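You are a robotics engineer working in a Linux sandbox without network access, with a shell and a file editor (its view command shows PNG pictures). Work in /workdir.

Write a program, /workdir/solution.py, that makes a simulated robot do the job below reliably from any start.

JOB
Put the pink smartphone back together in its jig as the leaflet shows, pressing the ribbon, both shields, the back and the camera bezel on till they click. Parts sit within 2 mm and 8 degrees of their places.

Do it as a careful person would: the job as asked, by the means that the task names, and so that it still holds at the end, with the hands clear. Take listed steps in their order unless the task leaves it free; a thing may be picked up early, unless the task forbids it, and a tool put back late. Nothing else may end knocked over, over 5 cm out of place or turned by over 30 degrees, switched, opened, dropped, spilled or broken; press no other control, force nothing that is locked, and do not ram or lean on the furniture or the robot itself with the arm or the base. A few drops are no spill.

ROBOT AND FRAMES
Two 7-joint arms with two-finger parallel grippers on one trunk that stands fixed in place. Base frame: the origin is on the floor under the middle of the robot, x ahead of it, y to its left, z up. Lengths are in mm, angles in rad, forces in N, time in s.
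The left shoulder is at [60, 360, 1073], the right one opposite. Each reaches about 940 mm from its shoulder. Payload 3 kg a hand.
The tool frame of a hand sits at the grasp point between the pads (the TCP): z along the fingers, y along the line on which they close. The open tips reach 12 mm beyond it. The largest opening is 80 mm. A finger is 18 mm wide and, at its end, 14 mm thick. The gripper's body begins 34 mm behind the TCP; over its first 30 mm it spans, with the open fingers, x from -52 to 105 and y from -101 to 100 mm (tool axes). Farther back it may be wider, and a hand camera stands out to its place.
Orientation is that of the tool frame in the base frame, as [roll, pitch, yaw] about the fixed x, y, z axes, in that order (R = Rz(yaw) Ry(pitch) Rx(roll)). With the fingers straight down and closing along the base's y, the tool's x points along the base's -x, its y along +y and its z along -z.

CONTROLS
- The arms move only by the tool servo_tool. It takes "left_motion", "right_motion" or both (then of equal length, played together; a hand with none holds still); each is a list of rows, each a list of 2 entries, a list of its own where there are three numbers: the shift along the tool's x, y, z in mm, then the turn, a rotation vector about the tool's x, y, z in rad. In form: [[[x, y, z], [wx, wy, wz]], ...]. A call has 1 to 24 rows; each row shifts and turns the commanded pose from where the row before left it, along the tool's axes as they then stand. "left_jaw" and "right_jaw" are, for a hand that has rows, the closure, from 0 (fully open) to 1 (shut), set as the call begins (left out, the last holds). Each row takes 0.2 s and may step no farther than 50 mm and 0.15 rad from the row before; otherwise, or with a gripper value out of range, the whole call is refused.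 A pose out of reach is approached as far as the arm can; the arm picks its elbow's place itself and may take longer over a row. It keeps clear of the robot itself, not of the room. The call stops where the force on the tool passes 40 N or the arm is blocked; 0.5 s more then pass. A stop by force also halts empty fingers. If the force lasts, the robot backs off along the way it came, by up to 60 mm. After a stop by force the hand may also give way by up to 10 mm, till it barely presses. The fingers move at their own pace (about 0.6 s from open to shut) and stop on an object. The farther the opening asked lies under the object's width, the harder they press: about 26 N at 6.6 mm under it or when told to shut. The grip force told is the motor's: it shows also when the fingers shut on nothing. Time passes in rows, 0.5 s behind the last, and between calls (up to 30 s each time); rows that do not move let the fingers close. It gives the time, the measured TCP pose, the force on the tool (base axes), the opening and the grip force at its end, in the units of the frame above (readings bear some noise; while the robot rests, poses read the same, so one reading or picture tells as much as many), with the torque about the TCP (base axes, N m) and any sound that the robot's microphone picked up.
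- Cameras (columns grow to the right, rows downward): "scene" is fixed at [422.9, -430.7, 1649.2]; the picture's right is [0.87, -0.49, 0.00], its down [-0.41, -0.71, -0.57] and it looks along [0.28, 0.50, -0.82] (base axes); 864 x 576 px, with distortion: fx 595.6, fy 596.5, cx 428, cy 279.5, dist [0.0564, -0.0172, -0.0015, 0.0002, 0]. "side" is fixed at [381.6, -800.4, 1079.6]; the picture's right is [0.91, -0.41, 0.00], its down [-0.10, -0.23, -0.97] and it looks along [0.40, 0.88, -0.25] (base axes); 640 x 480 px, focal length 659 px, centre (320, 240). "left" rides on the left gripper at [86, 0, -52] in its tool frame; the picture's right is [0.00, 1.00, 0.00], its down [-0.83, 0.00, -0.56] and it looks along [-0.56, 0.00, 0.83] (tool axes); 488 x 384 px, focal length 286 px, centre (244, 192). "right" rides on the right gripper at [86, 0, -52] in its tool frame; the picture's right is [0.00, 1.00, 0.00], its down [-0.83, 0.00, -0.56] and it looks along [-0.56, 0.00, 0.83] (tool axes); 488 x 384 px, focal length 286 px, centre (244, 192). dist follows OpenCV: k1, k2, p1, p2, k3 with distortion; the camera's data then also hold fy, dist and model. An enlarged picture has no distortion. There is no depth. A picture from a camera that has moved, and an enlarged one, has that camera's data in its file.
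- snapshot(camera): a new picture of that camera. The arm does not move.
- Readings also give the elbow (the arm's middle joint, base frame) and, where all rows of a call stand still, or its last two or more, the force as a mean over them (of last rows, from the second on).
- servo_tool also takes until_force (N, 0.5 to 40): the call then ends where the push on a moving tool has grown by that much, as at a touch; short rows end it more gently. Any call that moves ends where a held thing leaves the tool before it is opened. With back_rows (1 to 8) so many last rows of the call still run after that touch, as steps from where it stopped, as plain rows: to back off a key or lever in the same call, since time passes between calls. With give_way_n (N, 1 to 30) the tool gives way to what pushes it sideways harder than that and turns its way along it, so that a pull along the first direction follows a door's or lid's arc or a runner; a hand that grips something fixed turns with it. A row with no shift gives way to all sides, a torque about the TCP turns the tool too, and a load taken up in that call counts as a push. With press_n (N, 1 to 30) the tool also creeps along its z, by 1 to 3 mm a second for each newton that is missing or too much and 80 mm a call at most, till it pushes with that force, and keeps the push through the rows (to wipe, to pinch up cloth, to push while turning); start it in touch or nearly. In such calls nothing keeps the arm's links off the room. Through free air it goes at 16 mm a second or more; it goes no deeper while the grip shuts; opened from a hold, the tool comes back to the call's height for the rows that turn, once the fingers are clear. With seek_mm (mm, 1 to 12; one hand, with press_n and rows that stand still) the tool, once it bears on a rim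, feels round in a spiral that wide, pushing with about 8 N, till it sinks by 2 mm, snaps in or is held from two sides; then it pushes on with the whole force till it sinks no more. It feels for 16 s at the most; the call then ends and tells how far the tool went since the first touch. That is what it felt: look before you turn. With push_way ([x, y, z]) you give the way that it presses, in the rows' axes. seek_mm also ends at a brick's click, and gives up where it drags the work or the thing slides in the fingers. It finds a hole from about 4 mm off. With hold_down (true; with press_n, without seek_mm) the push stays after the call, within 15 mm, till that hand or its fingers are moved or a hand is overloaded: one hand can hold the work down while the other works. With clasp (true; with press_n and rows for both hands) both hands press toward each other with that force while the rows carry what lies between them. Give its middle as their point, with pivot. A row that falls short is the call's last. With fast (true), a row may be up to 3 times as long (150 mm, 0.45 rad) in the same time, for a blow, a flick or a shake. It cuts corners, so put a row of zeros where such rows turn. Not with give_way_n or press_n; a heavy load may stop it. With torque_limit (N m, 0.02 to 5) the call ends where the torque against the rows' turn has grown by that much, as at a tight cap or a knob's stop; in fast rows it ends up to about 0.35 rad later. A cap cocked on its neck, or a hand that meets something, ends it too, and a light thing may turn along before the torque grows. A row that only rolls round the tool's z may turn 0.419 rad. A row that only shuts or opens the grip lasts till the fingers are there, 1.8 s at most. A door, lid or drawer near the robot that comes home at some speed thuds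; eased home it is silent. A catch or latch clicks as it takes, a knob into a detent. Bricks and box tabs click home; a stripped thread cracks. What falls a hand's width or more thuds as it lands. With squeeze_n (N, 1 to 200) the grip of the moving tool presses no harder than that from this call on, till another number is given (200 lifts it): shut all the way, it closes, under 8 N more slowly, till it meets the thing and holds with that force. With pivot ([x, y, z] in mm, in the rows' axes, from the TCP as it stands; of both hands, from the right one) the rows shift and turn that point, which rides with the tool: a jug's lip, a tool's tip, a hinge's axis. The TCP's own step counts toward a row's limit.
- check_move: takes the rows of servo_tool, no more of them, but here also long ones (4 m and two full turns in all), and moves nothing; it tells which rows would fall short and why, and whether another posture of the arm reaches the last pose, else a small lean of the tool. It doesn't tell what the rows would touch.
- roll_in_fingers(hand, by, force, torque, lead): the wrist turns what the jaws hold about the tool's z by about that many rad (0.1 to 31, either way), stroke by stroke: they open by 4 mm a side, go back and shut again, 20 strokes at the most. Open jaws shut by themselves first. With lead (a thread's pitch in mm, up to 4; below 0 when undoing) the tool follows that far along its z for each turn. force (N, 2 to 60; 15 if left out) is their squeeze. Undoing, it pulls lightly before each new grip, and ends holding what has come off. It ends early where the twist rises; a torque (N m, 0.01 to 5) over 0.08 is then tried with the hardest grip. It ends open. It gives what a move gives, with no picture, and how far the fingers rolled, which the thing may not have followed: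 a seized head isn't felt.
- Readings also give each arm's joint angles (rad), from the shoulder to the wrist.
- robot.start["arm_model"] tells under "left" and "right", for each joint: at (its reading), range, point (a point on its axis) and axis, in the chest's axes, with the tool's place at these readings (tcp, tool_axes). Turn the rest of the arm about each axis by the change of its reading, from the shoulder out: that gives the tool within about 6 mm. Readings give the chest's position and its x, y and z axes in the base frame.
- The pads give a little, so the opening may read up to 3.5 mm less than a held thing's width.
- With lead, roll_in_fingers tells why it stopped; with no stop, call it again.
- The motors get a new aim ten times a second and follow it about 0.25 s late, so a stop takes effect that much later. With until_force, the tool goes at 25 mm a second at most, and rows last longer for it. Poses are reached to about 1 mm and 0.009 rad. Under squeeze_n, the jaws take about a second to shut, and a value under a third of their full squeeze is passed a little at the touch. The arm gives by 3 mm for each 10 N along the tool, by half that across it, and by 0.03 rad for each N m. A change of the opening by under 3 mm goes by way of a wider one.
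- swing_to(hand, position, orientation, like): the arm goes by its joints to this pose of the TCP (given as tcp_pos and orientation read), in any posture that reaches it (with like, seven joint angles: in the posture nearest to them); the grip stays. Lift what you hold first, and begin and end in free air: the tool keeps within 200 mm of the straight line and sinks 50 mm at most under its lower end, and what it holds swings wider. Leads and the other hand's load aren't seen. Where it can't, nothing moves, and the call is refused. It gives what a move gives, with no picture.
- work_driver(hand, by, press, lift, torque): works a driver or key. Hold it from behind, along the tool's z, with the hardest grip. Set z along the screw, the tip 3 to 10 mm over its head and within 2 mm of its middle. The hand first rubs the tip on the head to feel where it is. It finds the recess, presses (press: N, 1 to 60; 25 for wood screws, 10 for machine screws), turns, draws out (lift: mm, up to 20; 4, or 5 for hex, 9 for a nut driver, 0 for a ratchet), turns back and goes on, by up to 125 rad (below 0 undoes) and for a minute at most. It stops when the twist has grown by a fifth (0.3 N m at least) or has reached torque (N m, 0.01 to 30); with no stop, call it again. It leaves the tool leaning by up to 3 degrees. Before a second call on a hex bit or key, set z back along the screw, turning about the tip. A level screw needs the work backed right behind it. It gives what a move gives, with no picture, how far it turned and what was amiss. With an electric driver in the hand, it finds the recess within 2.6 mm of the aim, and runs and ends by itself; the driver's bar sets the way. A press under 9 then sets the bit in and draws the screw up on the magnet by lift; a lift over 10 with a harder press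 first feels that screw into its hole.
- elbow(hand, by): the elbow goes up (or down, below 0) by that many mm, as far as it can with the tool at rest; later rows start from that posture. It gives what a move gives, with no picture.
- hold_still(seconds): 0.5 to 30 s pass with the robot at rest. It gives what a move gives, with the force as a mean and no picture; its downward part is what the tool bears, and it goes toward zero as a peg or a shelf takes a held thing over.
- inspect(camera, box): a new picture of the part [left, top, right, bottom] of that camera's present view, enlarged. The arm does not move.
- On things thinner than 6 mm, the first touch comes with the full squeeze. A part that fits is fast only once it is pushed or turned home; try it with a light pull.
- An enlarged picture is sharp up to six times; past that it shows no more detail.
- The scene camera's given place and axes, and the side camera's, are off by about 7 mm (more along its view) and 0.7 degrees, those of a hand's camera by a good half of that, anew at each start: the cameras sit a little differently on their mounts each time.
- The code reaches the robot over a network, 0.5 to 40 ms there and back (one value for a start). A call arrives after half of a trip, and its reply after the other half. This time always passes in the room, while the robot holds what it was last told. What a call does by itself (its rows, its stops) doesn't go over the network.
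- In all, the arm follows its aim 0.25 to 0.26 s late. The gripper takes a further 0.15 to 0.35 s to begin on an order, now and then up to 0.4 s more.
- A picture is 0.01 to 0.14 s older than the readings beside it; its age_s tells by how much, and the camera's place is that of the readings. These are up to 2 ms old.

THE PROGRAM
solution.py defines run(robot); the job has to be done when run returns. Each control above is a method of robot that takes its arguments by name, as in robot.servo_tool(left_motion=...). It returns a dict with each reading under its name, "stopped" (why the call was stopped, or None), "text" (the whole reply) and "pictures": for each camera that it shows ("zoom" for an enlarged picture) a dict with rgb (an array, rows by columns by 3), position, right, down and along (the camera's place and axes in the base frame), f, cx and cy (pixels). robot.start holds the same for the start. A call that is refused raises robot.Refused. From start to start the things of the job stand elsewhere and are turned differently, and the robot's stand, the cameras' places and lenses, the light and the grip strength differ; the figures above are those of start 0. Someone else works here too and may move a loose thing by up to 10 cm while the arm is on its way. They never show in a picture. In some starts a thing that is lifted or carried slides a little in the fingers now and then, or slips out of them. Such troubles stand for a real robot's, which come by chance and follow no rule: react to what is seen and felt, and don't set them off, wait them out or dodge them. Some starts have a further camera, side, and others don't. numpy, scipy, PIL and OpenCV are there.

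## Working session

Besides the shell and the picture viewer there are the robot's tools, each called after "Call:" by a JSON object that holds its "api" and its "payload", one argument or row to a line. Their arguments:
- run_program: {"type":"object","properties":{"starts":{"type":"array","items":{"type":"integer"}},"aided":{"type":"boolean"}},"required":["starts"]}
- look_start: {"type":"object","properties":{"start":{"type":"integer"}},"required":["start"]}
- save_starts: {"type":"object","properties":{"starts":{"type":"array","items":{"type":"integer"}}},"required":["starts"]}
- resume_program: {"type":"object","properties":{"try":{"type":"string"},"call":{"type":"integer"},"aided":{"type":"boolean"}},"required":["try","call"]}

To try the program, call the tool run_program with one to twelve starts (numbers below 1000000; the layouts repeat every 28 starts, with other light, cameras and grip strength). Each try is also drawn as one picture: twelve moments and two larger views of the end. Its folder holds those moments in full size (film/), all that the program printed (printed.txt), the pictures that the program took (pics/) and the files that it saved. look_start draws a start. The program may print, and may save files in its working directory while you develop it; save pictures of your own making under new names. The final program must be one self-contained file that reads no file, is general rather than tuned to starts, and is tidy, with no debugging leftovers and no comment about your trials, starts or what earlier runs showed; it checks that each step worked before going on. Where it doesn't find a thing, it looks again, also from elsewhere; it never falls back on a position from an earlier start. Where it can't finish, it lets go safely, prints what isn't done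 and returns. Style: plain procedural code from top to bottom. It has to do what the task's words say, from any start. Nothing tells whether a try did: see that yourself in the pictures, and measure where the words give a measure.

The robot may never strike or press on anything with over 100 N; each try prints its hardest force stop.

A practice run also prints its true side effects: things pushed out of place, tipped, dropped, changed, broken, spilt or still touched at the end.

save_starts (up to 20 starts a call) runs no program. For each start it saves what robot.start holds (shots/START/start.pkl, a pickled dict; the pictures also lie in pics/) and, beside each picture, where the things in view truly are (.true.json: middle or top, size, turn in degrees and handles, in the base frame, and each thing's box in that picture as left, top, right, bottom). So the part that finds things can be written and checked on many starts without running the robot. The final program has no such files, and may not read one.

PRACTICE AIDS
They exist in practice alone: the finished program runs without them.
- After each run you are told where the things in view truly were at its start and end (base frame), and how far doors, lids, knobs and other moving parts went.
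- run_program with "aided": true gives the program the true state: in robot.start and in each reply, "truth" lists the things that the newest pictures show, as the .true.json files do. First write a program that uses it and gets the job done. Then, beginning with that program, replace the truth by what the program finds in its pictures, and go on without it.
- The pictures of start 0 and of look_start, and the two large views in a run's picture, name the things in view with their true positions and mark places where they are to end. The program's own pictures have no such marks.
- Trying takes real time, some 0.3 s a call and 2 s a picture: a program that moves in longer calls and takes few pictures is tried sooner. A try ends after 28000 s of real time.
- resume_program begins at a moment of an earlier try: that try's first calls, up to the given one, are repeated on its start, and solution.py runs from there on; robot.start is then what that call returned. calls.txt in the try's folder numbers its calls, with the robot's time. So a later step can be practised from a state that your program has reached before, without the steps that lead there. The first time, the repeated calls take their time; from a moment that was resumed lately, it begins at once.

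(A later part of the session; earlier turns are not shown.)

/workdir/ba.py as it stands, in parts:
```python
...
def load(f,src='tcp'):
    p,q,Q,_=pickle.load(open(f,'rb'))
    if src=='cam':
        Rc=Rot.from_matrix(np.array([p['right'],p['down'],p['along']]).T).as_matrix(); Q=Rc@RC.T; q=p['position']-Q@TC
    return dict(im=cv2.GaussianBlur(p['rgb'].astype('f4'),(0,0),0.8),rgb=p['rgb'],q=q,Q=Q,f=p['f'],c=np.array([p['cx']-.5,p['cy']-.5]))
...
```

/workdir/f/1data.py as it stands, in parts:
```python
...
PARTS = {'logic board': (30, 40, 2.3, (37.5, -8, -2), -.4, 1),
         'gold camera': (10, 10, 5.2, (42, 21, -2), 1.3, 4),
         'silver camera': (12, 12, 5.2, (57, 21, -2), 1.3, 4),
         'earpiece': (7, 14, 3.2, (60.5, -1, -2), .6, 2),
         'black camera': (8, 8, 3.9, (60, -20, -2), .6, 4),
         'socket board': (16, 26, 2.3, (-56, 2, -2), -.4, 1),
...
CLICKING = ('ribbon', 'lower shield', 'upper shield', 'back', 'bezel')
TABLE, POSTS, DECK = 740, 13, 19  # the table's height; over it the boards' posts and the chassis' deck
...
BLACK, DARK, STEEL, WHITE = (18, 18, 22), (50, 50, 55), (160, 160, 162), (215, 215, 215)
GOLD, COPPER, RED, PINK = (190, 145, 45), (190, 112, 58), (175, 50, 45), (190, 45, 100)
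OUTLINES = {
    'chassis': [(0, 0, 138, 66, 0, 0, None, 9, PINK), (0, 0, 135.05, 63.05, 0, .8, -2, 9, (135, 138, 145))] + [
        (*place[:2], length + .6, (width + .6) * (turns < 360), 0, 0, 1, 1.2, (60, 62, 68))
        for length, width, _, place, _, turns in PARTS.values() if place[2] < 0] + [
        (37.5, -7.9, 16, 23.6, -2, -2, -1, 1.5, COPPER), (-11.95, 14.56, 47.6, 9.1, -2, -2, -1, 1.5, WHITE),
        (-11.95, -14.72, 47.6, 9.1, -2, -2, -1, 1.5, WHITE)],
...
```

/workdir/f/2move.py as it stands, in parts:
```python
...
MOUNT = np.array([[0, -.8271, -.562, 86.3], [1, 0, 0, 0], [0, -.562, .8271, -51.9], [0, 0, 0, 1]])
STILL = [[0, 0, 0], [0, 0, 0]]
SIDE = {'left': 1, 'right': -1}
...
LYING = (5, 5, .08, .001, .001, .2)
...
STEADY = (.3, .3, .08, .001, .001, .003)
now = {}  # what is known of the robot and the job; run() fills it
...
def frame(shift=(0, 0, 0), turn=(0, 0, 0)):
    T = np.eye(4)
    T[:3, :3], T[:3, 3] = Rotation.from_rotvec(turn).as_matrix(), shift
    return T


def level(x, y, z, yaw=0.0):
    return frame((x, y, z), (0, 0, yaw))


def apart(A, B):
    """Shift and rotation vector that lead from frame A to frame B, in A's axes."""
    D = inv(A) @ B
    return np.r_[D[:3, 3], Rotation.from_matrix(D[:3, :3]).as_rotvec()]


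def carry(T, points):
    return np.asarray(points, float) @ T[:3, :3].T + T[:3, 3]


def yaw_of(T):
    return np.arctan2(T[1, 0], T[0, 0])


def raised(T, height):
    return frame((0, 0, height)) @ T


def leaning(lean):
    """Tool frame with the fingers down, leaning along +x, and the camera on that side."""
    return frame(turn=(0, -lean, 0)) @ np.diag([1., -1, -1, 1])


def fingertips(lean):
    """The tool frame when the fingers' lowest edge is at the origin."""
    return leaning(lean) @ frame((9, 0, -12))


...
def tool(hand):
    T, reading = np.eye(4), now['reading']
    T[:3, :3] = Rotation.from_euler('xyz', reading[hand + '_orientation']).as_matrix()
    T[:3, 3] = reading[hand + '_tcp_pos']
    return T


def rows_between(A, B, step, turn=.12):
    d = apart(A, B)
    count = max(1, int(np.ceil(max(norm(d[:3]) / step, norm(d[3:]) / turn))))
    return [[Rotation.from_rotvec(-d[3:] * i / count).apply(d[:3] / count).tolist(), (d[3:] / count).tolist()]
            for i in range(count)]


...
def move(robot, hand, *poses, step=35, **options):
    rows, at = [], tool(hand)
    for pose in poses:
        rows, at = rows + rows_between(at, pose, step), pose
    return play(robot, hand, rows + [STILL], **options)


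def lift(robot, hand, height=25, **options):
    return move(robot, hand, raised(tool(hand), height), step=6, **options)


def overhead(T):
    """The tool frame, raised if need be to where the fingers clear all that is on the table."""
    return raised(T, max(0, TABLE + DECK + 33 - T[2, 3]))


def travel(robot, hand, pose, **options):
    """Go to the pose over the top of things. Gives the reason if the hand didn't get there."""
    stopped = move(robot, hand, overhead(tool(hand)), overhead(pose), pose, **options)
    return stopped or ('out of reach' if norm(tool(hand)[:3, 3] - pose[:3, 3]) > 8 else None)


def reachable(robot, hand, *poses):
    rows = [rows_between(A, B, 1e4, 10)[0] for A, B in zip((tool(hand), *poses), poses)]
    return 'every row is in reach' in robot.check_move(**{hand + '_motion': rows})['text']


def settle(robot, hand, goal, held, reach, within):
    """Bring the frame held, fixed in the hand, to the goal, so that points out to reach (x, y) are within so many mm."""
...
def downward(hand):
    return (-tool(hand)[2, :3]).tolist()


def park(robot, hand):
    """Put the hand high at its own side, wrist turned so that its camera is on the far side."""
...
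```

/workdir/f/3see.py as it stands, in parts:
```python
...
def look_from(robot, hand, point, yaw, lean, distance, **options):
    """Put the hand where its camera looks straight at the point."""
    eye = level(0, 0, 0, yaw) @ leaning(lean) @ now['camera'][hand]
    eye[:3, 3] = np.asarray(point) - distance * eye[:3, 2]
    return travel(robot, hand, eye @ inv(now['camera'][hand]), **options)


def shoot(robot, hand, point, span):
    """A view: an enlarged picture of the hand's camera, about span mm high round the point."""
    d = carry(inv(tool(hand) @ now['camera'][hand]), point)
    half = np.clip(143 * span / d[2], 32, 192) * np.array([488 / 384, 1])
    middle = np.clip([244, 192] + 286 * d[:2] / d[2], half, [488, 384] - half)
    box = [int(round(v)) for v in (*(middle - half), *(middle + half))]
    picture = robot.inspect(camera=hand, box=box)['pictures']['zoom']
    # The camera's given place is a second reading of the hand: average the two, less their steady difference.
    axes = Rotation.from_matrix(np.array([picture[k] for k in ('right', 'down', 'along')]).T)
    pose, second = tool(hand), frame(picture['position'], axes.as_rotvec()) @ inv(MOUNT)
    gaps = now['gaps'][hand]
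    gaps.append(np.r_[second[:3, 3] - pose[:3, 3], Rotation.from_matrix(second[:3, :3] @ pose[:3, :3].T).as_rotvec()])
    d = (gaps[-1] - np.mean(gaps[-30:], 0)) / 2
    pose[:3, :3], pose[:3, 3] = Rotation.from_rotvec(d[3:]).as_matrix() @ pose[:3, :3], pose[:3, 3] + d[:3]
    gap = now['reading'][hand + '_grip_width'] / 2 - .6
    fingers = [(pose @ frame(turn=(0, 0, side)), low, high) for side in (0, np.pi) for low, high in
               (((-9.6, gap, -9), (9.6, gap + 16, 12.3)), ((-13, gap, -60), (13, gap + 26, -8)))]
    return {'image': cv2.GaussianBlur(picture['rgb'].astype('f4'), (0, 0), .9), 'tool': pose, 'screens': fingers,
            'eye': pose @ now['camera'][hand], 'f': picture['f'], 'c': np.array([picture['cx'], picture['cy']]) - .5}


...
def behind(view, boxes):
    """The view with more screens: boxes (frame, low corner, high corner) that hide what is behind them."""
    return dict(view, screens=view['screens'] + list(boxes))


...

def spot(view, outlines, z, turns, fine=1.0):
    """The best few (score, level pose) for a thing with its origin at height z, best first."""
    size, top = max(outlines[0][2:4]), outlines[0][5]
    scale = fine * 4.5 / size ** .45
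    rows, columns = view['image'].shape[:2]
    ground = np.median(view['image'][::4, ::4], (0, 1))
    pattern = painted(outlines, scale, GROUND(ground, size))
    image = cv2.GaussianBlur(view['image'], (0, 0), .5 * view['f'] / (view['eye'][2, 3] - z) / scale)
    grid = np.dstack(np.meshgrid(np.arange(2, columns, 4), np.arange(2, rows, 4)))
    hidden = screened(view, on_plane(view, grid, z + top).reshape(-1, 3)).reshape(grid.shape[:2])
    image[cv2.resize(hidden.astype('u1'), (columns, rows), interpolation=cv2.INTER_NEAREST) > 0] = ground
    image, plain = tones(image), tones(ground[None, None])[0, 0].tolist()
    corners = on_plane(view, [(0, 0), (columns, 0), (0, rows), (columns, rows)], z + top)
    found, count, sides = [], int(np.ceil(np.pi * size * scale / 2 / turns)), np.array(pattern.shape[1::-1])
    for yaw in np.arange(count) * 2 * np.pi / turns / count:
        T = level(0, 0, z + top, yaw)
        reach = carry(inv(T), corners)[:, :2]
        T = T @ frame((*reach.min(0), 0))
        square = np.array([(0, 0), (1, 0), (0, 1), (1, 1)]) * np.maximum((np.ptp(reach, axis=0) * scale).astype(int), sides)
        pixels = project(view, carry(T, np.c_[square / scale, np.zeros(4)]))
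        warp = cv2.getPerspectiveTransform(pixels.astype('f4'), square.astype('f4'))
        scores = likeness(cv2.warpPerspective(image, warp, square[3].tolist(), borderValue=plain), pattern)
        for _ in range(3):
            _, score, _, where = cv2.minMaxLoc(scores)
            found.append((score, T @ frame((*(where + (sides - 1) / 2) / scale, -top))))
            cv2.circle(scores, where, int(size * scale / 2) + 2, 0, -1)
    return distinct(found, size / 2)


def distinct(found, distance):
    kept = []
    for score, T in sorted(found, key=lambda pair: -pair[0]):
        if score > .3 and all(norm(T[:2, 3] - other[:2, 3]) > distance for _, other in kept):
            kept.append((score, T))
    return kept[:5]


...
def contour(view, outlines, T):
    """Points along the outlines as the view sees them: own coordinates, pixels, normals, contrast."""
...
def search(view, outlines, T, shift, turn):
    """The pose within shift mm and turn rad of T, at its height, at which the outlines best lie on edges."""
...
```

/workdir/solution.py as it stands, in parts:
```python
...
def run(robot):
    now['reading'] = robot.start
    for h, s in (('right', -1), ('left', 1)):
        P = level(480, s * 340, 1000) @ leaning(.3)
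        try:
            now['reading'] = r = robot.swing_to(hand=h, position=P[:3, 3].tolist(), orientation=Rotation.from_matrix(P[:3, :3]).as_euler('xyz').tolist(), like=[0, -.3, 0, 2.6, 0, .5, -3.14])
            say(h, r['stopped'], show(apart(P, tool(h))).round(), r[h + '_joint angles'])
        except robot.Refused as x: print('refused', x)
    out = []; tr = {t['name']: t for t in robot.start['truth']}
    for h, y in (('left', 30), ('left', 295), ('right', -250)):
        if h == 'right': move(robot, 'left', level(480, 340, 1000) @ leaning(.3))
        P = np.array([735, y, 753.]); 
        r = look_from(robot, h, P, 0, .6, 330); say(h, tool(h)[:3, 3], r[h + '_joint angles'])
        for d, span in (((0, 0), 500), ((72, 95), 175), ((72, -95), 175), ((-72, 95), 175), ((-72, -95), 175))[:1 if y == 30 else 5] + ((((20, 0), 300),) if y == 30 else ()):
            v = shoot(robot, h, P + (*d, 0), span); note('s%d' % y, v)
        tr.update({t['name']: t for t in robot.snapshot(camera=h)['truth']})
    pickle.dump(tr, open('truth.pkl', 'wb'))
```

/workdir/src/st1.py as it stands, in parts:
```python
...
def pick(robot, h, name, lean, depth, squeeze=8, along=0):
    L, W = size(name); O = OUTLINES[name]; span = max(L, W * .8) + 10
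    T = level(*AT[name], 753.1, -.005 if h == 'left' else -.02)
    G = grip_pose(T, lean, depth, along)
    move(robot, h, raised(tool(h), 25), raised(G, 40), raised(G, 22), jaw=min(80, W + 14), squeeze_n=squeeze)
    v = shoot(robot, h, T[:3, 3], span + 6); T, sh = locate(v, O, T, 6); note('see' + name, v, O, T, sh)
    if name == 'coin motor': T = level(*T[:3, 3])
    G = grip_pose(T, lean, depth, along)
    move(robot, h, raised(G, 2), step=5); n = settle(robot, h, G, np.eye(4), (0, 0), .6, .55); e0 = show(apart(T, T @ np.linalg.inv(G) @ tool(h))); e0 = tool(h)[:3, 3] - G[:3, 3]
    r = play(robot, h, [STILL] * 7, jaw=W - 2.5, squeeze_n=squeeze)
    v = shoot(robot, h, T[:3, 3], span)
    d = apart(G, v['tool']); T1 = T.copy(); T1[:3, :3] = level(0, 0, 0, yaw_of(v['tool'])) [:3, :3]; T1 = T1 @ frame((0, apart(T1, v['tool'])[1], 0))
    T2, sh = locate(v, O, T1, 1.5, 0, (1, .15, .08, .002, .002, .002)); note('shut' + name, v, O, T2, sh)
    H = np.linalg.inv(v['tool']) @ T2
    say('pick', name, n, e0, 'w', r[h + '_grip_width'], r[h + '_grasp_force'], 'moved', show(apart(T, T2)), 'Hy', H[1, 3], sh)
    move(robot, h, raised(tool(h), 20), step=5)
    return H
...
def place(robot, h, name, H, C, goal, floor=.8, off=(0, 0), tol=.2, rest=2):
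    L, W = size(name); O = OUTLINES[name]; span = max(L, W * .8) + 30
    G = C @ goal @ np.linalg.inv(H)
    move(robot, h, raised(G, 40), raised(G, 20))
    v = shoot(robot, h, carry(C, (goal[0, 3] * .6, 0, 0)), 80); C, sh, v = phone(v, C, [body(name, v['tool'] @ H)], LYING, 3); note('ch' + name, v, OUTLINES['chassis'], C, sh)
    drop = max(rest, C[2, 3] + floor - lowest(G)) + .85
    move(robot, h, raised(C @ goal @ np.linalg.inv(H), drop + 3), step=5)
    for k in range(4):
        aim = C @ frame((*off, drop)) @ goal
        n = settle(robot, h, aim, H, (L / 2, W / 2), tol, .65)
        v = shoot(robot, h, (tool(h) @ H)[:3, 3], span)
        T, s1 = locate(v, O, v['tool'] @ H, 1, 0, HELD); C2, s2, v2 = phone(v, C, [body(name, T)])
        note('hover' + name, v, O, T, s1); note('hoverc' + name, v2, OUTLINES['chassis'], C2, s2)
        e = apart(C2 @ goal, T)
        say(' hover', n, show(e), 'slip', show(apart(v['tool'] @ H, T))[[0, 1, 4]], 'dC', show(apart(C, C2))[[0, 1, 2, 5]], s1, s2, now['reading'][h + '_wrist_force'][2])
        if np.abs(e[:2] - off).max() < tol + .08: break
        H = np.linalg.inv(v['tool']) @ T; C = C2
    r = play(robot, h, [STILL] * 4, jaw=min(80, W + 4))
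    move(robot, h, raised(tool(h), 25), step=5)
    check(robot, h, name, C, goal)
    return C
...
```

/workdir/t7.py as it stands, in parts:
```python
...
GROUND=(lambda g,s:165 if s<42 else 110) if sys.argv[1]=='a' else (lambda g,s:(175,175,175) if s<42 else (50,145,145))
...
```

View /workdir/v/a.png

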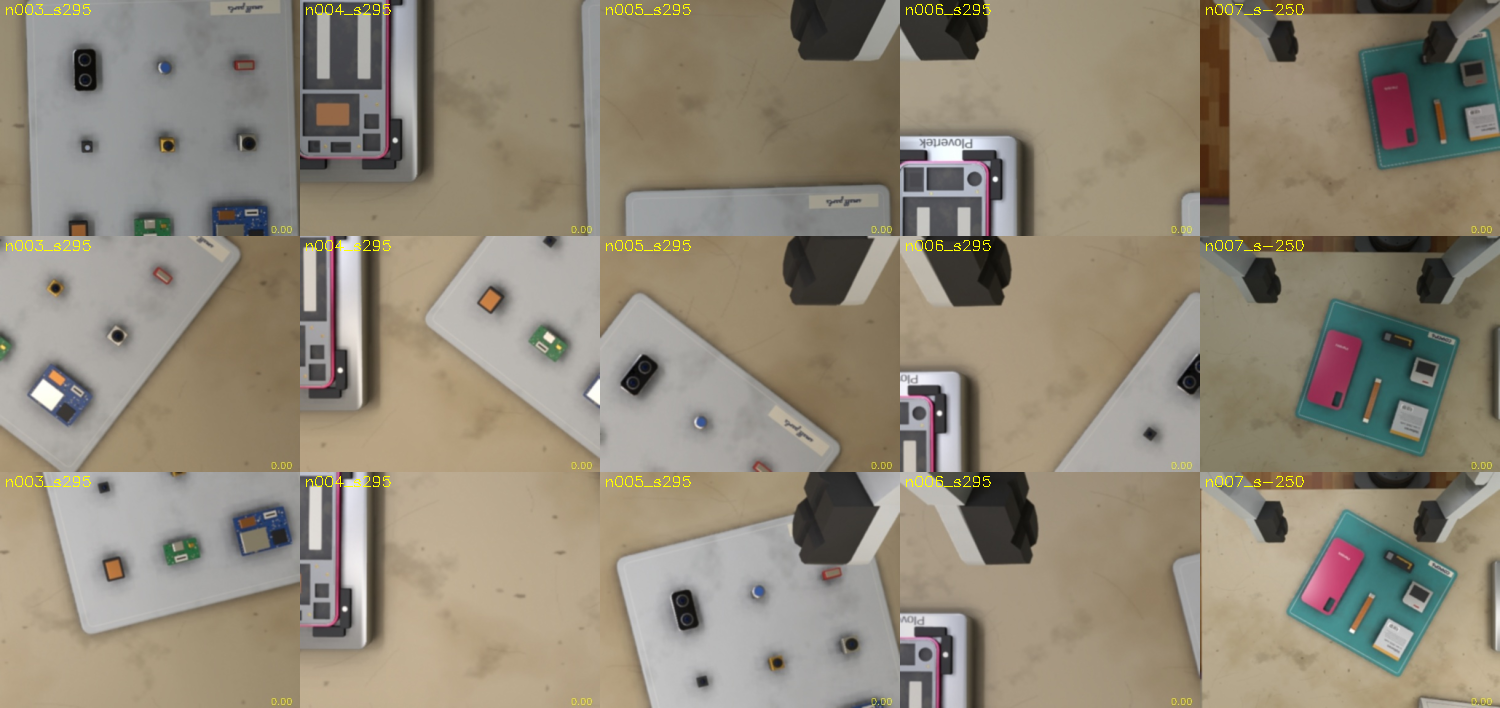

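```bash
cd /workdir && python3 - <<'E'
import pickle,numpy as np
L=pickle.load(open('layouts.pkl','rb'))
out=[]
for k,l in L.items():
    jx,jy=l['pink phone chassis'][:2]
    res=[]
    for nm,(a,b) in (('white',(200,220)),('teal',(260,240))):
        if nm=='white':
            if 'white sorting board' not in l: continue
            c=np.array(l['white sorting board'][:2]); y=np.radians(l['white sorting board'][3])
        else:
            P=np.array([l[n][:2] for n in ('silver flat battery','pink back shell','steel upper shield','black lower shield')],float); y=np.radians(l['pink back shell'][3])
            c=None
            R=np.array([[np.cos(y),-np.sin(y)],[np.sin(y),np.cos(y)]])
            c=P[1]+R@np.array([-13,72]); a,b=225,260
        R=np.array([[np.cos(y),-np.sin(y)],[np.sin(y),np.cos(y)]])
        t=np.linspace(-1,1,50); E=np.concatenate([np.c_[t*a/2,0*t+s*b/2] for s in (1,-1)]+[np.c_[0*t+s*a/2,t*b/2] for s in (1,-1)])@R.T+c
        m=(E[:,0]>jx-130-88)&(E[:,0]<jx+88)
        res.append(int((abs(E[m,1]-jy)-52).min()))
    out.append((k,res))
print(out)
E
python3 - <<'E'
import re
s=open('/workdir/f/3see.py').read()
s=s.replace('''def spot(view, outlines, z, turns, fine=1.0):
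    """The best few (score, level pose) for a thing with its origin at height z, best first."""''','''def spot(view, outlines, z, turns, fine=1.0, mat=None):
    """The best few (score, level pose) for a thing with its origin at height z, best first."""''')
s=s.replace("GROUND(ground, size)","mat or ground")
open('/workdir/f/3see.py','w').write(s)
s=open('/workdir/f/1data.py').read()
s=s.replace("GOLD, COPPER, RED, PINK = (190, 145, 45), (190, 112, 58), (175, 50, 45), (190, 45, 100)","GOLD, COPPER, RED, PINK, TEAL = (190, 145, 45), (190, 112, 58), (175, 50, 45), (190, 45, 100), (50, 145, 145)")
open('/workdir/f/1data.py','w').write(s)
E
cat > f/4job.py <<'E'
# ---------------------------------------------------------------- the phone and its jig
def place(name):
    return now['phone'] @ frame(PARTS[name][3])


def body(name, T):
    length, width, height = PARTS[name][:3]
    return T, (-length / 2 - .1, -width / 2 - .1, 0), (length / 2 + .1, width / 2 + .1, height - .3)


def bodies(*but):
    return [body(name, place(name)) for name in now['fitted'] if name not in but]


def sight_phone(view, hand, shift=0, boxes=()):
    """Measure the phone anew, within shift mm of where it was. Tells whether the view shows it there."""
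    outlines, view = OUTLINES['back' if 'back' in now['fitted'] else 'chassis'], behind(view, [*boxes, *bodies('back')])
    T = level(*now['phone'][:2, 3], now['deck'][hand], yaw_of(now['phone']))
    if shift:
        T, share = refine([view], outlines, search(view, outlines, T, shift, shift / 100), LYING)
    else:
        T, share = refine([view], outlines, T, STEADY, (4, 3, 2, 2))
    if share > .55:
        now['phone'] = T
    return share > .55


def spot_phone(robot, hand):
    """Find the phone roughly, from high up."""
    outlines = OUTLINES['chassis'] + [(x + PARTS[name][3][0], y + PARTS[name][3][1], *rest)
                                      for name in now['fitted'] for x, y, *rest in OUTLINES[name]]
    x, y = now['phone'][:2, 3]
    for dx, dy, lean in ((-40, 0, .6), (0, 130, .4), (0, -130, .4), (-120, 0, .6)):
        point = (x + dx, y + dy, TABLE + DECK)
        look_from(robot, hand, point, 0, lean, 360, opening=80)
        found = spot(shoot(robot, hand, point, 500), outlines, TABLE + DECK, 1)
        if found and found[0][0] > .42:
            now['phone'] = found[0][1]
            return
    raise RuntimeError('the phone is not to be seen')


def find_phone(robot, hand):
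    """Measure the phone from close by, where it was or wherever it now is."""
    for lean in (.4, .4, .2):
        look_from(robot, hand, now['phone'][:3, 3], 0, lean, 200, opening=80)
        if sight_phone(shoot(robot, hand, now['phone'][:3, 3], 170), hand, 12):
            return
        spot_phone(robot, hand)
    raise RuntimeError('the phone cannot be measured')


def calibrate(robot, hand):
    """Find how the hand's camera really sits, and the chassis, from several views of the empty chassis."""
    outlines, free = OUTLINES['chassis'], (20, 20, 20, .03, .03, .1)
    for attempt in range(3):
        tools, seen = [], []
        for yaw, lean in ((0, .75), (.7, .2), (0, .1), (-.7, .3), (-1.3, .2), (-.4, .55)):
            look_from(robot, hand, now['phone'][:3, 3], yaw * SIDE[hand], lean, 160, opening=80)
            view = shoot(robot, hand, now['phone'][:3, 3], 135)
            T, _ = refine([view], outlines, search(view, outlines, now['phone'], 22, .08), free, (12, 10, 8, 6))
            T, share = refine([view], outlines, T, free, (4, 3, 2, 2))
            if share > .6:
                tools.append(view['tool'])
                seen.append(inv(view['eye']) @ T)

        def misfit(x):
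            camera, chassis = MOUNT @ frame(x[:3], x[3:6]), level(*x[6:])
            return np.concatenate([apart(chassis, A @ camera @ B) / [.13, .13, .1, .0012, .0012, .0008]
                                   for A, B in zip(tools, seen)] + [x[:6] / [5, 5, 5, .008, .008, .008]])

        if len(seen) >= 5:
            best = least_squares(misfit, np.r_[np.zeros(6), now['phone'][:3, 3], yaw_of(now['phone'])],
                                 x_scale='jac', loss='soft_l1', f_scale=2)
            if np.sqrt(np.mean(best.fun ** 2)) < 2.5:
                now['camera'][hand] = MOUNT @ frame(best.x[:3], best.x[3:6])
                now['phone'], now['deck'][hand] = level(*best.x[6:]), best.x[8]
                return
        spot_phone(robot, hand)
    raise RuntimeError(f'the {hand} camera cannot be calibrated')


def pull_jig(robot, hand):
    """Draw the jig, by the chassis in it, to where both hands can work on all of it."""
    hold = level(-15, 0, 9) @ leaning(.35)
    for attempt in range(4):
        distance = min(130 - now['pulled'], now['phone'][0, 3] - 635)
        if distance < 20:
            return
        travel(robot, hand, raised(now['phone'] @ hold, 25), opening=80)
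        if sight_phone(shoot(robot, hand, now['phone'][:3, 3], 110), hand, 6):
            before = now['phone'][0, 3]
            if not move(robot, hand, now['phone'] @ hold, step=5, until_force=5):
                play(robot, hand, [STILL] * 7, opening=0, squeeze_n=12)
                if holds(hand, 66):
                    move(robot, hand, frame((-distance, 0, 0)) @ tool(hand), step=8)
                    now['phone'] = tool(hand) @ inv(hold)
                    now['pulled'] += before - now['phone'][0, 3]
            let_go(robot, hand, 80)
        find_phone(robot, hand)
    raise RuntimeError('the jig cannot be drawn within reach')


def push_jig_back(robot, hand):
    """Push the jig by its near end as far as it was drawn."""
    for attempt in range(3):
        if now['pulled'] < 15:
            return
        find_phone(robot, hand)
        before = now['phone'][0, 3]
        start = level(*carry(now['phone'], (-88 - 9 - 10, 0, 0))[:2], TABLE + 16, yaw_of(now['phone'])) @ leaning(0)
        travel(robot, hand, raised(start, 40), opening=50)
        if not move(robot, hand, start, step=5, until_force=4):
            move(robot, hand, frame((now['pulled'] + 10, 0, 0)) @ start, step=5, until_force=20)
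            now['phone'] = frame((tool(hand)[0, 3] - start[0, 3] - 10, 0, 0)) @ now['phone']
            move(robot, hand, frame((-8, 0, 0)) @ tool(hand), step=4)
        lift(robot, hand, 45)
        find_phone(robot, hand)
        now['pulled'] -= now['phone'][0, 3] - before


# ---------------------------------------------------------------- finding and taking a part
def posts(hand):
    return now['deck'][hand] - DECK + POSTS


def survey(robot, hand, x, y, tiled):
    """Views from high over the point: one wide, or four closer ones for small parts."""
    look_from(robot, hand, (x - 45, y, posts(hand)), 0, .6, 370, opening=0)
    tiles = [(x + dx, y + dy, posts(hand)) for dx in (-72, 72) for dy in (-92, 92)]
    return [shoot(robot, hand, tile, 195) for tile in tiles] if tiled else [shoot(robot, hand, (x, y, posts(hand)), 550)]


def sightings(views, hand, name, mat=None):
    """Where the part may be in these views, likeliest first; never where another part is or was."""
    found = [pair for view in views for pair in spot(view, OUTLINES[name], posts(hand), PARTS[name][5], mat=mat)]
    others = [place(other) for other in now['fitted'] if other != name] + now['emptied']
    return [T for _, T in distinct([(score, T) for score, T in found if all(
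        norm(T[:2, 3] - other[:2, 3]) > 7 for other in others)], max(PARTS[name][:2]) / 2)[:3]]


def find(robot, hand, name, near, lost):
    """Look for the part: where it is expected, then round there, then over the hand's side of the table."""
    small, (x, y) = max(PARTS[name][:2]) < 42, near[:2, 3]
    mat = None if small else TEAL
    guesses = [near] if lost else sightings(now['survey'][hand], hand, name, mat)
    x, y = guesses[0][:2, 3] if guesses else (x, y)
    for station in ((x, y), (750, 275 * SIDE[hand]), (x + 40, y - 80 * SIDE[hand]), (670, 100 * SIDE[hand]), None):
        for guess in guesses:
            found = examine(robot, hand, name, guess, yaw_of(near))
            if found:
                return found
        if station:
            views = survey(robot, hand, *station, small)
            guesses = sightings(views, hand, name, mat) + ([] if small else sightings(views, hand, name)[:1])
    raise RuntimeError(f'the {name} is not to be found')


def examine(robot, hand, name, guess, yaw):
    """Look closely at what may be the part, then from over the grip. Gives (pose, grip, width gripped) or None."""
    outlines, size, turns = OUTLINES[name], max(PARTS[name][:2]), PARTS[name][5]
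    point = (*guess[:2, 3], posts(hand))
    look_from(robot, hand, point, 0, .45, 125 + .6 * size, opening=min(80, PARTS[name][1] + 14))
    above = shoot(robot, hand, point, 1.2 * size + 45)
    T, share = recognise(above, hand, name)
    if share < .6:
        return None
    # Of the turns in which the part looks the same, take the one nearest to the expected yaw.
    T = T @ level(0, 0, 0, round((yaw - yaw_of(T)) * turns / 2 / np.pi) * 2 * np.pi / turns)
    for grip, across in grips(name):
        if reachable(robot, hand, raised(T @ grip, 25), T @ grip, place(name) @ grip):
            break
    else:
        raise RuntimeError(f'the {name} lies out of reach')
    travel(robot, hand, raised(T @ grip, max(22, posts(hand) + 22 - T[2, 3])), opening=min(80, across + 14))
    close = shoot(robot, hand, T[:3, 3], size + 22)
    T, share = measure([close, above], outlines, T, 4, .03)
    if np.arccos(min(1, T[2, 2])) * size < 1.5:
        z = posts(hand) if abs(T[2, 3] - posts(hand)) < 1.2 else T[2, 3]
        T, share = refine([close], outlines, level(*T[:2, 3], z, yaw_of(T)), LYING)
    return (T, grip, across) if share > .55 else None


def recognise(view, hand, name):
    """The part's pose in a close view from above, at whatever height it lies, and the share of its edges that fit."""
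    outlines, size, eye = OUTLINES[name], max(PARTS[name][:2]), view['eye'][:3, 3]
    turn, best = .8 if PARTS[name][5] == 4 else .15, (None, 0)
    for score, T in spot(view, outlines, posts(hand), PARTS[name][5], fine=1.5)[:2]:
        if any(norm(T[:2, 3] - place(other)[:2, 3]) < 4 and PARTS[other][3][2] == PARTS[name][3][2]
               for other in now['fitted'] if other != name):
            continue
        for z in posts(hand) + np.array([0, -6, 6, -12]):
            guess = frame((T[:3, 3] - eye) * (z - T[2, 3]) / (T[2, 3] - eye[2])) @ T
            fit = refine([view], outlines, search(view, outlines, guess, 2 + size / 30, turn), (5, 5, 1.5, .02, .02, .2))
            if fit[1] > best[1] + .05:
                best = fit
            if best[1] > .8:
                return best
    return best


def grips(name):
    """Tool frames in the part's frame, the handiest first, each with the width that it grips."""
    length, width, _, _, depth, _ = PARTS[name]
    return [(level(0, 0, 0, turn) @ frame((-2.5, 0, depth)) @ fingertips(lean), across)
            for turn, across in ((0, width), (np.pi / 2, length), (-np.pi / 2, length), (np.pi, width))
            for lean in (.25, .45) if across < 70]


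def holds(hand, across):
    reading = now['reading']
    return reading[hand + '_grasp_force'] > 2.5 and -2.3 < reading[hand + '_grip_width'] - across < 1.5


def let_go(robot, hand, opening):
    play(robot, hand, [STILL] * 4, opening=opening)
    lift(robot, hand)


def in_jaws(held, spread):
    """A spread given along and across the jaws, in the held part's own axes."""
    return np.array(spread)[[1, 0, 2, 4, 3, 5]] if abs(held[1, 0]) > .7 else spread


def grasp(robot, hand, name, T, grip, across):
    """Take the part up. Gives its frame in the tool frame, or None."""
    pose = T @ grip
    if not move(robot, hand, raised(pose, 2), step=5, until_force=4):
        if abs(T[2, 3] - posts(hand)) < .5:
            settle(robot, hand, pose, np.eye(4), (0, 0), .6)
        else:
            move(robot, hand, raised(pose, -.6), step=1, until_force=2)
    play(robot, hand, [STILL] * 7, opening=across - 2.5, squeeze_n=10)
    if holds(hand, across):
        # The jaws have squared the part and drawn it to their middle.
        view = shoot(robot, hand, T[:3, 3], max(PARTS[name][:2]) + 12)
        held = inv(grip)
        held[[0, 2], 3] = (inv(view['tool']) @ T)[[0, 2], 3]
        T = search(view, OUTLINES[name], view['tool'] @ held, 1.5, 0)
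        T, share = refine([view], OUTLINES[name], T, in_jaws(held, (1, .15, .08, .002, .01, .002)))
        if share > .5:
            lift(robot, hand, 22)
            return inv(view['tool']) @ T
    let_go(robot, hand, min(80, across + 10))
    return None


# ---------------------------------------------------------------- putting a part in
def clearance(name, held, across):
    """How far over its place to let the part go, so that neither it nor the opening fingers touch the phone."""
    tips = carry(frame(PARTS[name][3]) @ inv(held),
                 [(x, side * (across / 2 + y), 12) for x in range(-9, 10) for y in range(18) for side in (1, -1)])
    floor = np.full(len(tips), .8)
    for other in now['fitted']:
        length, width, height, (x, y, z) = PARTS[other][:4]
        over = (abs(tips[:, 0] - x) < length / 2 + 1) & (abs(tips[:, 1] - y) < width / 2 + 1)
        floor[over] = np.maximum(floor[over], z + height)
    return max(max(floor - tips[:, 2]), 1.5 if name in CLICKING else 2) + .85


def sight_held(view, name, held):
    """The part's frame in the tool frame as this view shows it, or None if it doesn't."""
    outlines, T = OUTLINES[name], view['tool'] @ held
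    firm, share = refine([view], outlines, T, in_jaws(held, (.3, .15, .05, .002, .01, .002)))
    if share < .7 or norm(firm[:3, 3] - T[:3, 3]) > .3:
        fits = [refine([view], outlines, guess, in_jaws(held, (.7, .15, 1.5, .005, .1, .003)), (10, 6, 4, 2.5, 2))
                for guess in (T, raised(T, -1.5), search(view, outlines, T, 5, 0))]
        slid, slid_share = max(fits, key=lambda fit: fit[1])
        if slid_share >= share - .02:
            firm, share = slid, slid_share
    return inv(view['tool']) @ firm if share > .5 else None


def deliver(robot, hand, name, held, across):
    """Carry the part over its place, line it up and let it go. Tells whether it got there."""
    length, width = PARTS[name][:2]
    origin, other = tool(hand), 'right' if hand == 'left' else 'left'
    for attempt in range(3):
        beside = frame((0, SIDE[hand] * (width / 2 + 25), 24)) @ place(name) @ inv(held)
        if not holds(hand, across) or travel(robot, hand, beside) or not holds(hand, across):
            return False
        view = shoot(robot, hand, carry(now['phone'], (.6 * PARTS[name][3][0], 0, 0)), 60 + length / 2 + width / 2)
        if sight_phone(view, hand, 6, [body(name, view['tool'] @ held)]):
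            break
        travel(robot, hand, overhead(origin))
        find_phone(robot, other)
        park(robot, other)
    else:
        return False
    within = .25 if length < 42 else .3
    high = raised(place(name) @ inv(held), clearance(name, held, across) + 4)
    if move(robot, hand, raised(high, 12), high, step=10):
        return False
    for attempt in range(6):
        view = shoot(robot, hand, (tool(hand) @ held)[:3, 3], max(length, .8 * width) + 30)
        held = sight_held(view, name, held) if holds(hand, across) else None
        if held is None or not (sight_phone(view, hand, 0, [body(name, view['tool'] @ held)]) or name == 'back'):
            return False
        goal = raised(place(name), clearance(name, held, across))
        e = apart(goal, view['tool'] @ held)
        if attempt and max(abs(e[:2])) < within + .04 * attempt and abs(e[2]) < 1 or attempt == 5:
            break
        if settle(robot, hand, goal, held, (length / 2, width / 2), within):
            return False
    let_go(robot, hand, min(80, across + 4))
    return True


def put_down(robot, hand, pose, across):
    """Set what the hand holds down gently where the hand took it from."""
    travel(robot, hand, raised(pose, 22))
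    move(robot, hand, raised(pose, -3), step=2, until_force=2.5)
    let_go(robot, hand, min(80, across + 8))


def inspect_place(robot, hand, name):
    """How the part lies, as shift and turn from its place, by two views; None if it isn't there."""
    length, width, _, (_, _, depth) = PARTS[name][:4]
    size, views = max(length, width), []
    for lean in (.15, .6):
        look_from(robot, hand, place(name)[:3, 3], 0, lean, 125 + .6 * size, opening=60)
        view = shoot(robot, hand, place(name)[:3, 3], max(length, .8 * width) + 35)
        mask = [body(name, place(name))]
        if not (name == 'back' or sight_phone(view, hand, 0, mask) or sight_phone(view, hand, 4, mask)):
            find_phone(robot, hand)
            return None
        views.append((view, now['phone']))
    # Tie both views to the phone, and leave out what the pocket's rim hides.
    x, y = length / 2 + .3, width / 2 + .3
    rim = [(place(name) @ frame(turn=(0, 0, k * np.pi / 2)), ((x, y)[k % 2], -99, -1), (99, 99, 1.9))
           for k in range(4) if depth < 0]
    views = [dict(view, eye=now['phone'] @ inv(phone) @ view['eye'], screens=view['screens'] + rim + bodies(name, 'back'))
             for view, phone in views]
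    T, share = measure(views[::-1], OUTLINES[name], place(name), 4, .2)
    e = apart(place(name), T)
    e[5] *= PARTS[name][5] < 360
    return e if share > .5 else None


def nudge(robot, hand, name, e):
    """Slide a part that lies a little off its place there, under the edge of the shut fingers."""
    T, goal = place(name) @ frame(e[:3], e[3:]), place(name)
    top = level(*carry(T, (0, 0, PARTS[name][2])), yaw_of(T))
    pose = top @ fingertips(.25)
    travel(robot, hand, raised(pose, 15), opening=0)
    move(robot, hand, raised(pose, 3), step=3)
    settle(robot, hand, raised(pose, 3), np.eye(4), (0, 0), .6)
    if move(robot, hand, raised(pose, -3), step=1, until_force=2):
        way = goal[:2, 3] - T[:2, 3]
        slide = level(*(T[:2, 3] + way * (1 + .7 / max(norm(way), .5))), 0, -e[5]) @ level(*-T[:2, 3], 0)
        rows = rows_between(tool(hand), slide @ tool(hand), .5, .02)
        play(robot, hand, rows + [STILL], press_n=2, push_way=downward(hand))
    lift(robot, hand)


def press(robot, hand, name, force):
    """Press on the part's middle with the flat of the shut fingers. Tells whether it clicked and stayed."""
    pose = place(name) @ frame((0, 0, PARTS[name][2] + 12)) @ leaning(0)
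    travel(robot, hand, raised(pose, 15), opening=0)
    move(robot, hand, raised(pose, 3.5), step=3)
    play(robot, hand, [STILL] * 10, press_n=force)
    lift(robot, hand)
    return now['heard'].rfind('snap') > now['heard'].rfind('pop')


def seat(robot, hand, name):
    """See that the part sits in its place, and click it home if it is to click. Tells whether it does."""
    length, width = PARTS[name][:2]
    forces, clicked = [10, 18, 28], name not in CLICKING
    for attempt in range(8):
        e = inspect_place(robot, hand, name)
        if e is None or norm(e[:2]) > 4.5:
            return False
        proud = e[2] + abs(e[3]) * width / 2 + abs(e[4]) * length / 2
        off = norm(e[:2]) + abs(e[5]) * max(length, width) / 4
        if clicked and proud < 1.3 and off < 1.5:
            return True
        if name in CLICKING and off < 1.3 and forces:
            clicked = press(robot, hand, name, forces.pop(0))
        elif attempt < 3 or name in CLICKING:
            nudge(robot, hand, name, e)
        else:
            break
    return False


def fit(robot, hand, name):
    """Fetch the part and put it in; fetch it again from wherever it ends up if that fails."""
    near, lost = now['last'][hand], False
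    for attempt in range(7):
        T, grip, across = find(robot, hand, name, near, lost)
        if not lost:
            now['last'][hand] = T
        near, lost, now['heard'] = T, True, ''
        held = grasp(robot, hand, name, T, grip, across)
        if held is None:
            continue
        if deliver(robot, hand, name, held, across):
            near = place(name)
        elif holds(hand, across):
            put_down(robot, hand, T @ inv(held), across)
        else:
            near = tool(hand) @ held
            lift(robot, hand, opening=min(80, across + 4))
        if norm(near[:2, 3] - place(name)[:2, 3]) < 5 and seat(robot, hand, name):
            now['fitted'].append(name)
            now['emptied'].append(now['last'][hand])
            return
    raise RuntimeError(f'the {name} will not go into its place')


# ---------------------------------------------------------------- the job
def use(robot, hand):
    """Work with this hand from now on, with the other out of its way."""
    if now['hand'] not in (hand, None):
        park(robot, now['hand'])
    now['hand'] = hand
    return hand


def nearer():
    return 'left' if now['phone'][1, 3] > 0 else 'right'


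def assemble(robot):
    park(robot, 'right')
    park(robot, 'left')
    spot_phone(robot, use(robot, 'left'))
    first = use(robot, nearer())
    calibrate(robot, first)
    pull_jig(robot, first)
    calibrate(robot, use(robot, 'right' if first == 'left' else 'left'))
    for name in PARTS:
        # The small parts lie on the left, the large ones on the right.
        small = max(PARTS[name][:2]) < 42
        hand = use(robot, 'left' if small else 'right')
        if hand not in now['survey']:
            now['last'][hand] = level(750, 275 * SIDE[hand], 0)
            now['survey'][hand] = survey(robot, hand, 750, 290 if small else -230, small)
        fit(robot, hand, name)


def run(robot):
    now.update(reading=robot.start, heard='', hand=None, phone=level(780, 30, TABLE + DECK), pulled=0.0,
               camera=dict.fromkeys(SIDE, MOUNT), deck=dict.fromkeys(SIDE, TABLE + DECK),
               gaps={hand: [] for hand in SIDE}, survey={}, last={}, fitted=[], emptied=[])
    for step in (lambda: assemble(robot), lambda: push_jig_back(robot, use(robot, nearer())), lambda: use(robot, None)):
        try:
            step()
        except (RuntimeError, robot.Refused) as trouble:
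            print('Stopped:', trouble)
    missing = [name for name in PARTS if name not in now['fitted']]
    print('Not fitted: ' + ', '.join(missing) if missing else 'The phone is together.')
E
cat > f/9dev.py <<'E'


# ================================================================ development logging
import pickle, time, traceback
np.set_printoptions(precision=2, suppress=True, linewidth=220)
LOG = open('log.txt', 'w'); VIEWS = []; STACK = []; EVENTS = []
def fmt(x):
    if isinstance(x, np.ndarray) and x.shape == (4, 4):
        tilt = np.degrees(np.arccos(min(1, abs(x[2, 2]))))
        return '<%.1f %.1f %.1f y%.1f%s>' % (*x[:3, 3], np.degrees(yaw_of(x)), ' t%.1f' % tilt if tilt > .5 else '')
    if isinstance(x, np.ndarray) and x.shape == (6,): return '[%.2f %.2f %.2f | %.1f %.1f %.1f]' % (*x[:3], *np.degrees(x[3:]))
    if isinstance(x, (tuple, list)): return '(' + ' '.join(map(fmt, x)) + ')'
    if isinstance(x, (float, np.floating)): return '%.2f' % x
    return str(x)
def say(*a):
    print('%4.0f c%d' % (now['reading']['time_s'], CALLS[0]), '.' * len(STACK), *map(fmt, a), file=LOG, flush=True)
CALLS = [0]
def flush(keep):
    while len(VIEWS) > keep:
        v = VIEWS.pop(0); raw = np.clip(v['image'][..., ::-1], 0, 255).astype('u1').copy(); im = raw.copy(); txt = ''
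        for k, (nm, (vv, o, T, share)) in enumerate(v['fits'].items()):
            for p in contour(vv, o, T)[1]: cv2.circle(im, tuple(np.round(p * 16).astype(int)), 10, (0, 0, 255) if nm == 'chassis' else (0, 255, 0), -1, cv2.LINE_AA, 4)
            txt += ' %.2f' % share
        im = im[::-1, ::-1].copy(); cv2.putText(im, txt, (380, 378), 0, .5, (0, 255, 255), 1)
        cv2.imwrite(v['tag'] + '.jpg', im, [1, 85])
        pickle.dump((dict(v, image=cv2.imencode('.png', raw)[1], fits={n: (f[0]['screens'], f[0]['eye'], f[2], f[3]) for n, f in v['fits'].items()})), open(v['tag'] + '.pkl', 'wb'))
NV = [0]; PART = ['']
_shoot = shoot
def shoot(*a):
    v = _shoot(*a); v['fits'] = {}; v['tag'] = 'n%03d_%s_%s' % (NV[0], PART[0].replace(' ', '')[:6], STACK[-1][:7] if STACK else ''); NV[0] += 1
    v['state'] = {k: (list(now[k]) if isinstance(now[k], list) else now[k]) for k in ('phone', 'fitted', 'deck', 'hand')}
    flush(2); VIEWS.append(v); return v
def oname(o): return [n for n in OUTLINES if OUTLINES[n] is o][0]
def mark(views, o, r):
    for v in views: v['fits'][oname(o)] = (v, o, *r)
_refine = refine
def refine(views, o, *a):
    r = _refine(views, o, *a); mark(views, o, r); LAST[0] = r; return r
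LAST = [None]
_measure = measure
def measure(views, o, *a):
    r = _measure(views, o, *a); mark(views, o, r); say('measure', views[0]['tag'][:4], r); return r
_play = play
def play(robot, hand, rows, opening=None, **options):
    h = len(now['heard']); r = _play(robot, hand, rows, opening, **options); rd = now['reading']
    if r or len(now['heard']) > h:
        say('!', now['heard'][h:], (r or '')[:90], tool(hand), 'w', rd[hand + '_grip_width'], 'F', rd[hand + '_wrist_force'])
        if now['heard'][h:] not in ('', 'snap') or 'left the tool' in (r or '') or 'block' in (r or ''): EVENTS.append('%s:%s' % (PART[0][:6], now['heard'][h:] or r[:25]))
    return r
def logged(fn, after=None):
    def g(*a, **k):
        if fn.__name__ == 'fit': PART[0] = a[2]; say('==', a[2])
        if fn.__name__ in ('nudge', 'put_down') or fn.__name__ == 'find' and a[4]: EVENTS.append('%s:%s' % (PART[0][:6], fn.__name__))
        c = CALLS[0]; before = now['phone']; STACK.append(fn.__name__)
        try: r = fn(*a, **k)
        finally: STACK.pop()
        t = after(r, a, c, before) if after else (r,)
        if t is not None: say(fn.__name__, *t)
        return r
    globals()[fn.__name__] = g
for fn in (fit, nudge, press, seat, deliver, put_down, inspect_place): logged(fn)
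logged(find, lambda r, a, c, b: None)
logged(survey, lambda r, a, c, b: a[2:4])
logged(sightings, lambda r, a, c, b: r)
logged(examine, lambda r, a, c, b: (r and (r[0], r[2], LAST[0][1]),))
logged(recognise, lambda r, a, c, b: (a[0]['tag'][:4], r, mark([a[0]], OUTLINES[a[2]], r) if r[0] is not None else ''))
logged(grasp, lambda r, a, c, b: (r is not None and apart(inv(a[4]), r), 'w', now['reading'][a[1] + '_grip_width'], now['reading'][a[1] + '_grasp_force'], LAST[0][1]))
logged(settle, lambda r, a, c, b: (CALLS[0] - c, apart(a[2], tool(a[1]) @ a[3]), r or ''))
logged(sight_held, lambda r, a, c, b: (a[0]['tag'][:4], r is not None and (apart(a[2], r), 'at', apart(place(a[1]), a[0]['tool'] @ r)), LAST[0][1]))
logged(sight_phone, lambda r, a, c, b: (a[0]['tag'][:4], apart(b, now['phone']), LAST[0][1]))
for fn in (spot_phone, find_phone, pull_jig, push_jig_back): logged(fn, lambda r, a, c, b: (a[1], now['phone'], now['pulled']))
logged(calibrate, lambda r, a, c, b: (a[1], apart(MOUNT, now['camera'][a[1]]), now['phone']))
logged(travel, lambda r, a, c, b: r and (r, a[2], tool(a[1]), now['reading'][a[1] + '_joint angles']))
logged(reachable, lambda r, a, c, b: None if r else a[2:])
_ls = least_squares
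def least_squares(*a, **k):
    r = _ls(*a, **k); say('lsq', len(r.fun), np.sqrt(np.mean(r.fun ** 2))); return r
class Counting:
    def __init__(s, r): s.r = r
    def __getattr__(s, n):
        x = getattr(s.r, n)
        if n in ('start', 'Refused'): return x
        def g(**k): CALLS[0] += 1; return x(**k)
        return g
_run = run
def run(robot):
    try: _run(Counting(robot))
    except Exception: traceback.print_exc(file=LOG); print(traceback.format_exc()[-600:])
    flush(0); LOG.flush(); print('calls', CALLS[0], 'pics', NV[0], ' '.join(EVENTS)[:400])
E
cat > build.sh <<'E'
#!/bin/bash
cd /workdir; cat f/1data.py f/2move.py f/3see.py f/4job.py > final.py
if [ "$1" = final ]; then cp final.py solution.py; else cat final.py f/9dev.py $1 > solution.py; fi
python3 -m py_compile solution.py && wc -l final.py
E
chmod +x build.sh; ./build.sh
```

```text
883 final.pyTraceback (most recent call last):
  File "<stdin>", line 5, in <module>
KeyError: 'pink phone chassis'
```

```bash
cd /workdir && python3 - <<'E'
import pickle,numpy as np
L=pickle.load(open('layouts.pkl','rb'))
out=[]
for k,l in L.items():
    if 'pink phone chassis' not in l: out.append((k,'?')); continue
    jx,jy=l['pink phone chassis'][:2]
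    res=[]
    for nm,(a,b) in (('white',(200,220)),('teal',(260,240))):
        if nm=='white':
            if 'white sorting board' not in l: continue
            c=np.array(l['white sorting board'][:2]); y=np.radians(l['white sorting board'][3])
        else:
            if 'pink back shell' not in l: continue
            P=np.array(l['pink back shell'][:2],float); y=np.radians(l['pink back shell'][3])
            R=np.array([[np.cos(y),-np.sin(y)],[np.sin(y),np.cos(y)]])
            c=P+R@np.array([-13,80]); a,b=235,260
        R=np.array([[np.cos(y),-np.sin(y)],[np.sin(y),np.cos(y)]])
        t=np.linspace(-1,1,50); E=np.concatenate([np.c_[t*a/2,0*t+s*b/2] for s in (1,-1)]+[np.c_[0*t+s*a/2,t*b/2] for s in (1,-1)])@R.T+c
        m=(E[:,0]>jx-130-88)&(E[:,0]<jx+88)
        res.append(int((abs(E[m,1]-jy)-52).min()))
    out.append((k,res))
print(out)
E
```

```text
[(0, [71, 120]), (1, '?'), (2, [137]), (3, [105]), (4, [126, 88]), (5, '?'), (6, [31, 131]), (7, [64]), (8, [74, 113]), (9, [112]), (10, [165, 127]), (11, '?'), (12, [107, 101]), (13, '?'), (14, '?'), (15, [150]), (16, '?'), (17, [42]), (18, '?'), (19, '?'), (20, '?'), (21, [126]), (22, '?'), (23, '?'), (24, [130, 111]), (25, [108, 70]), (26, '?'), (27, [122, 32])]
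```

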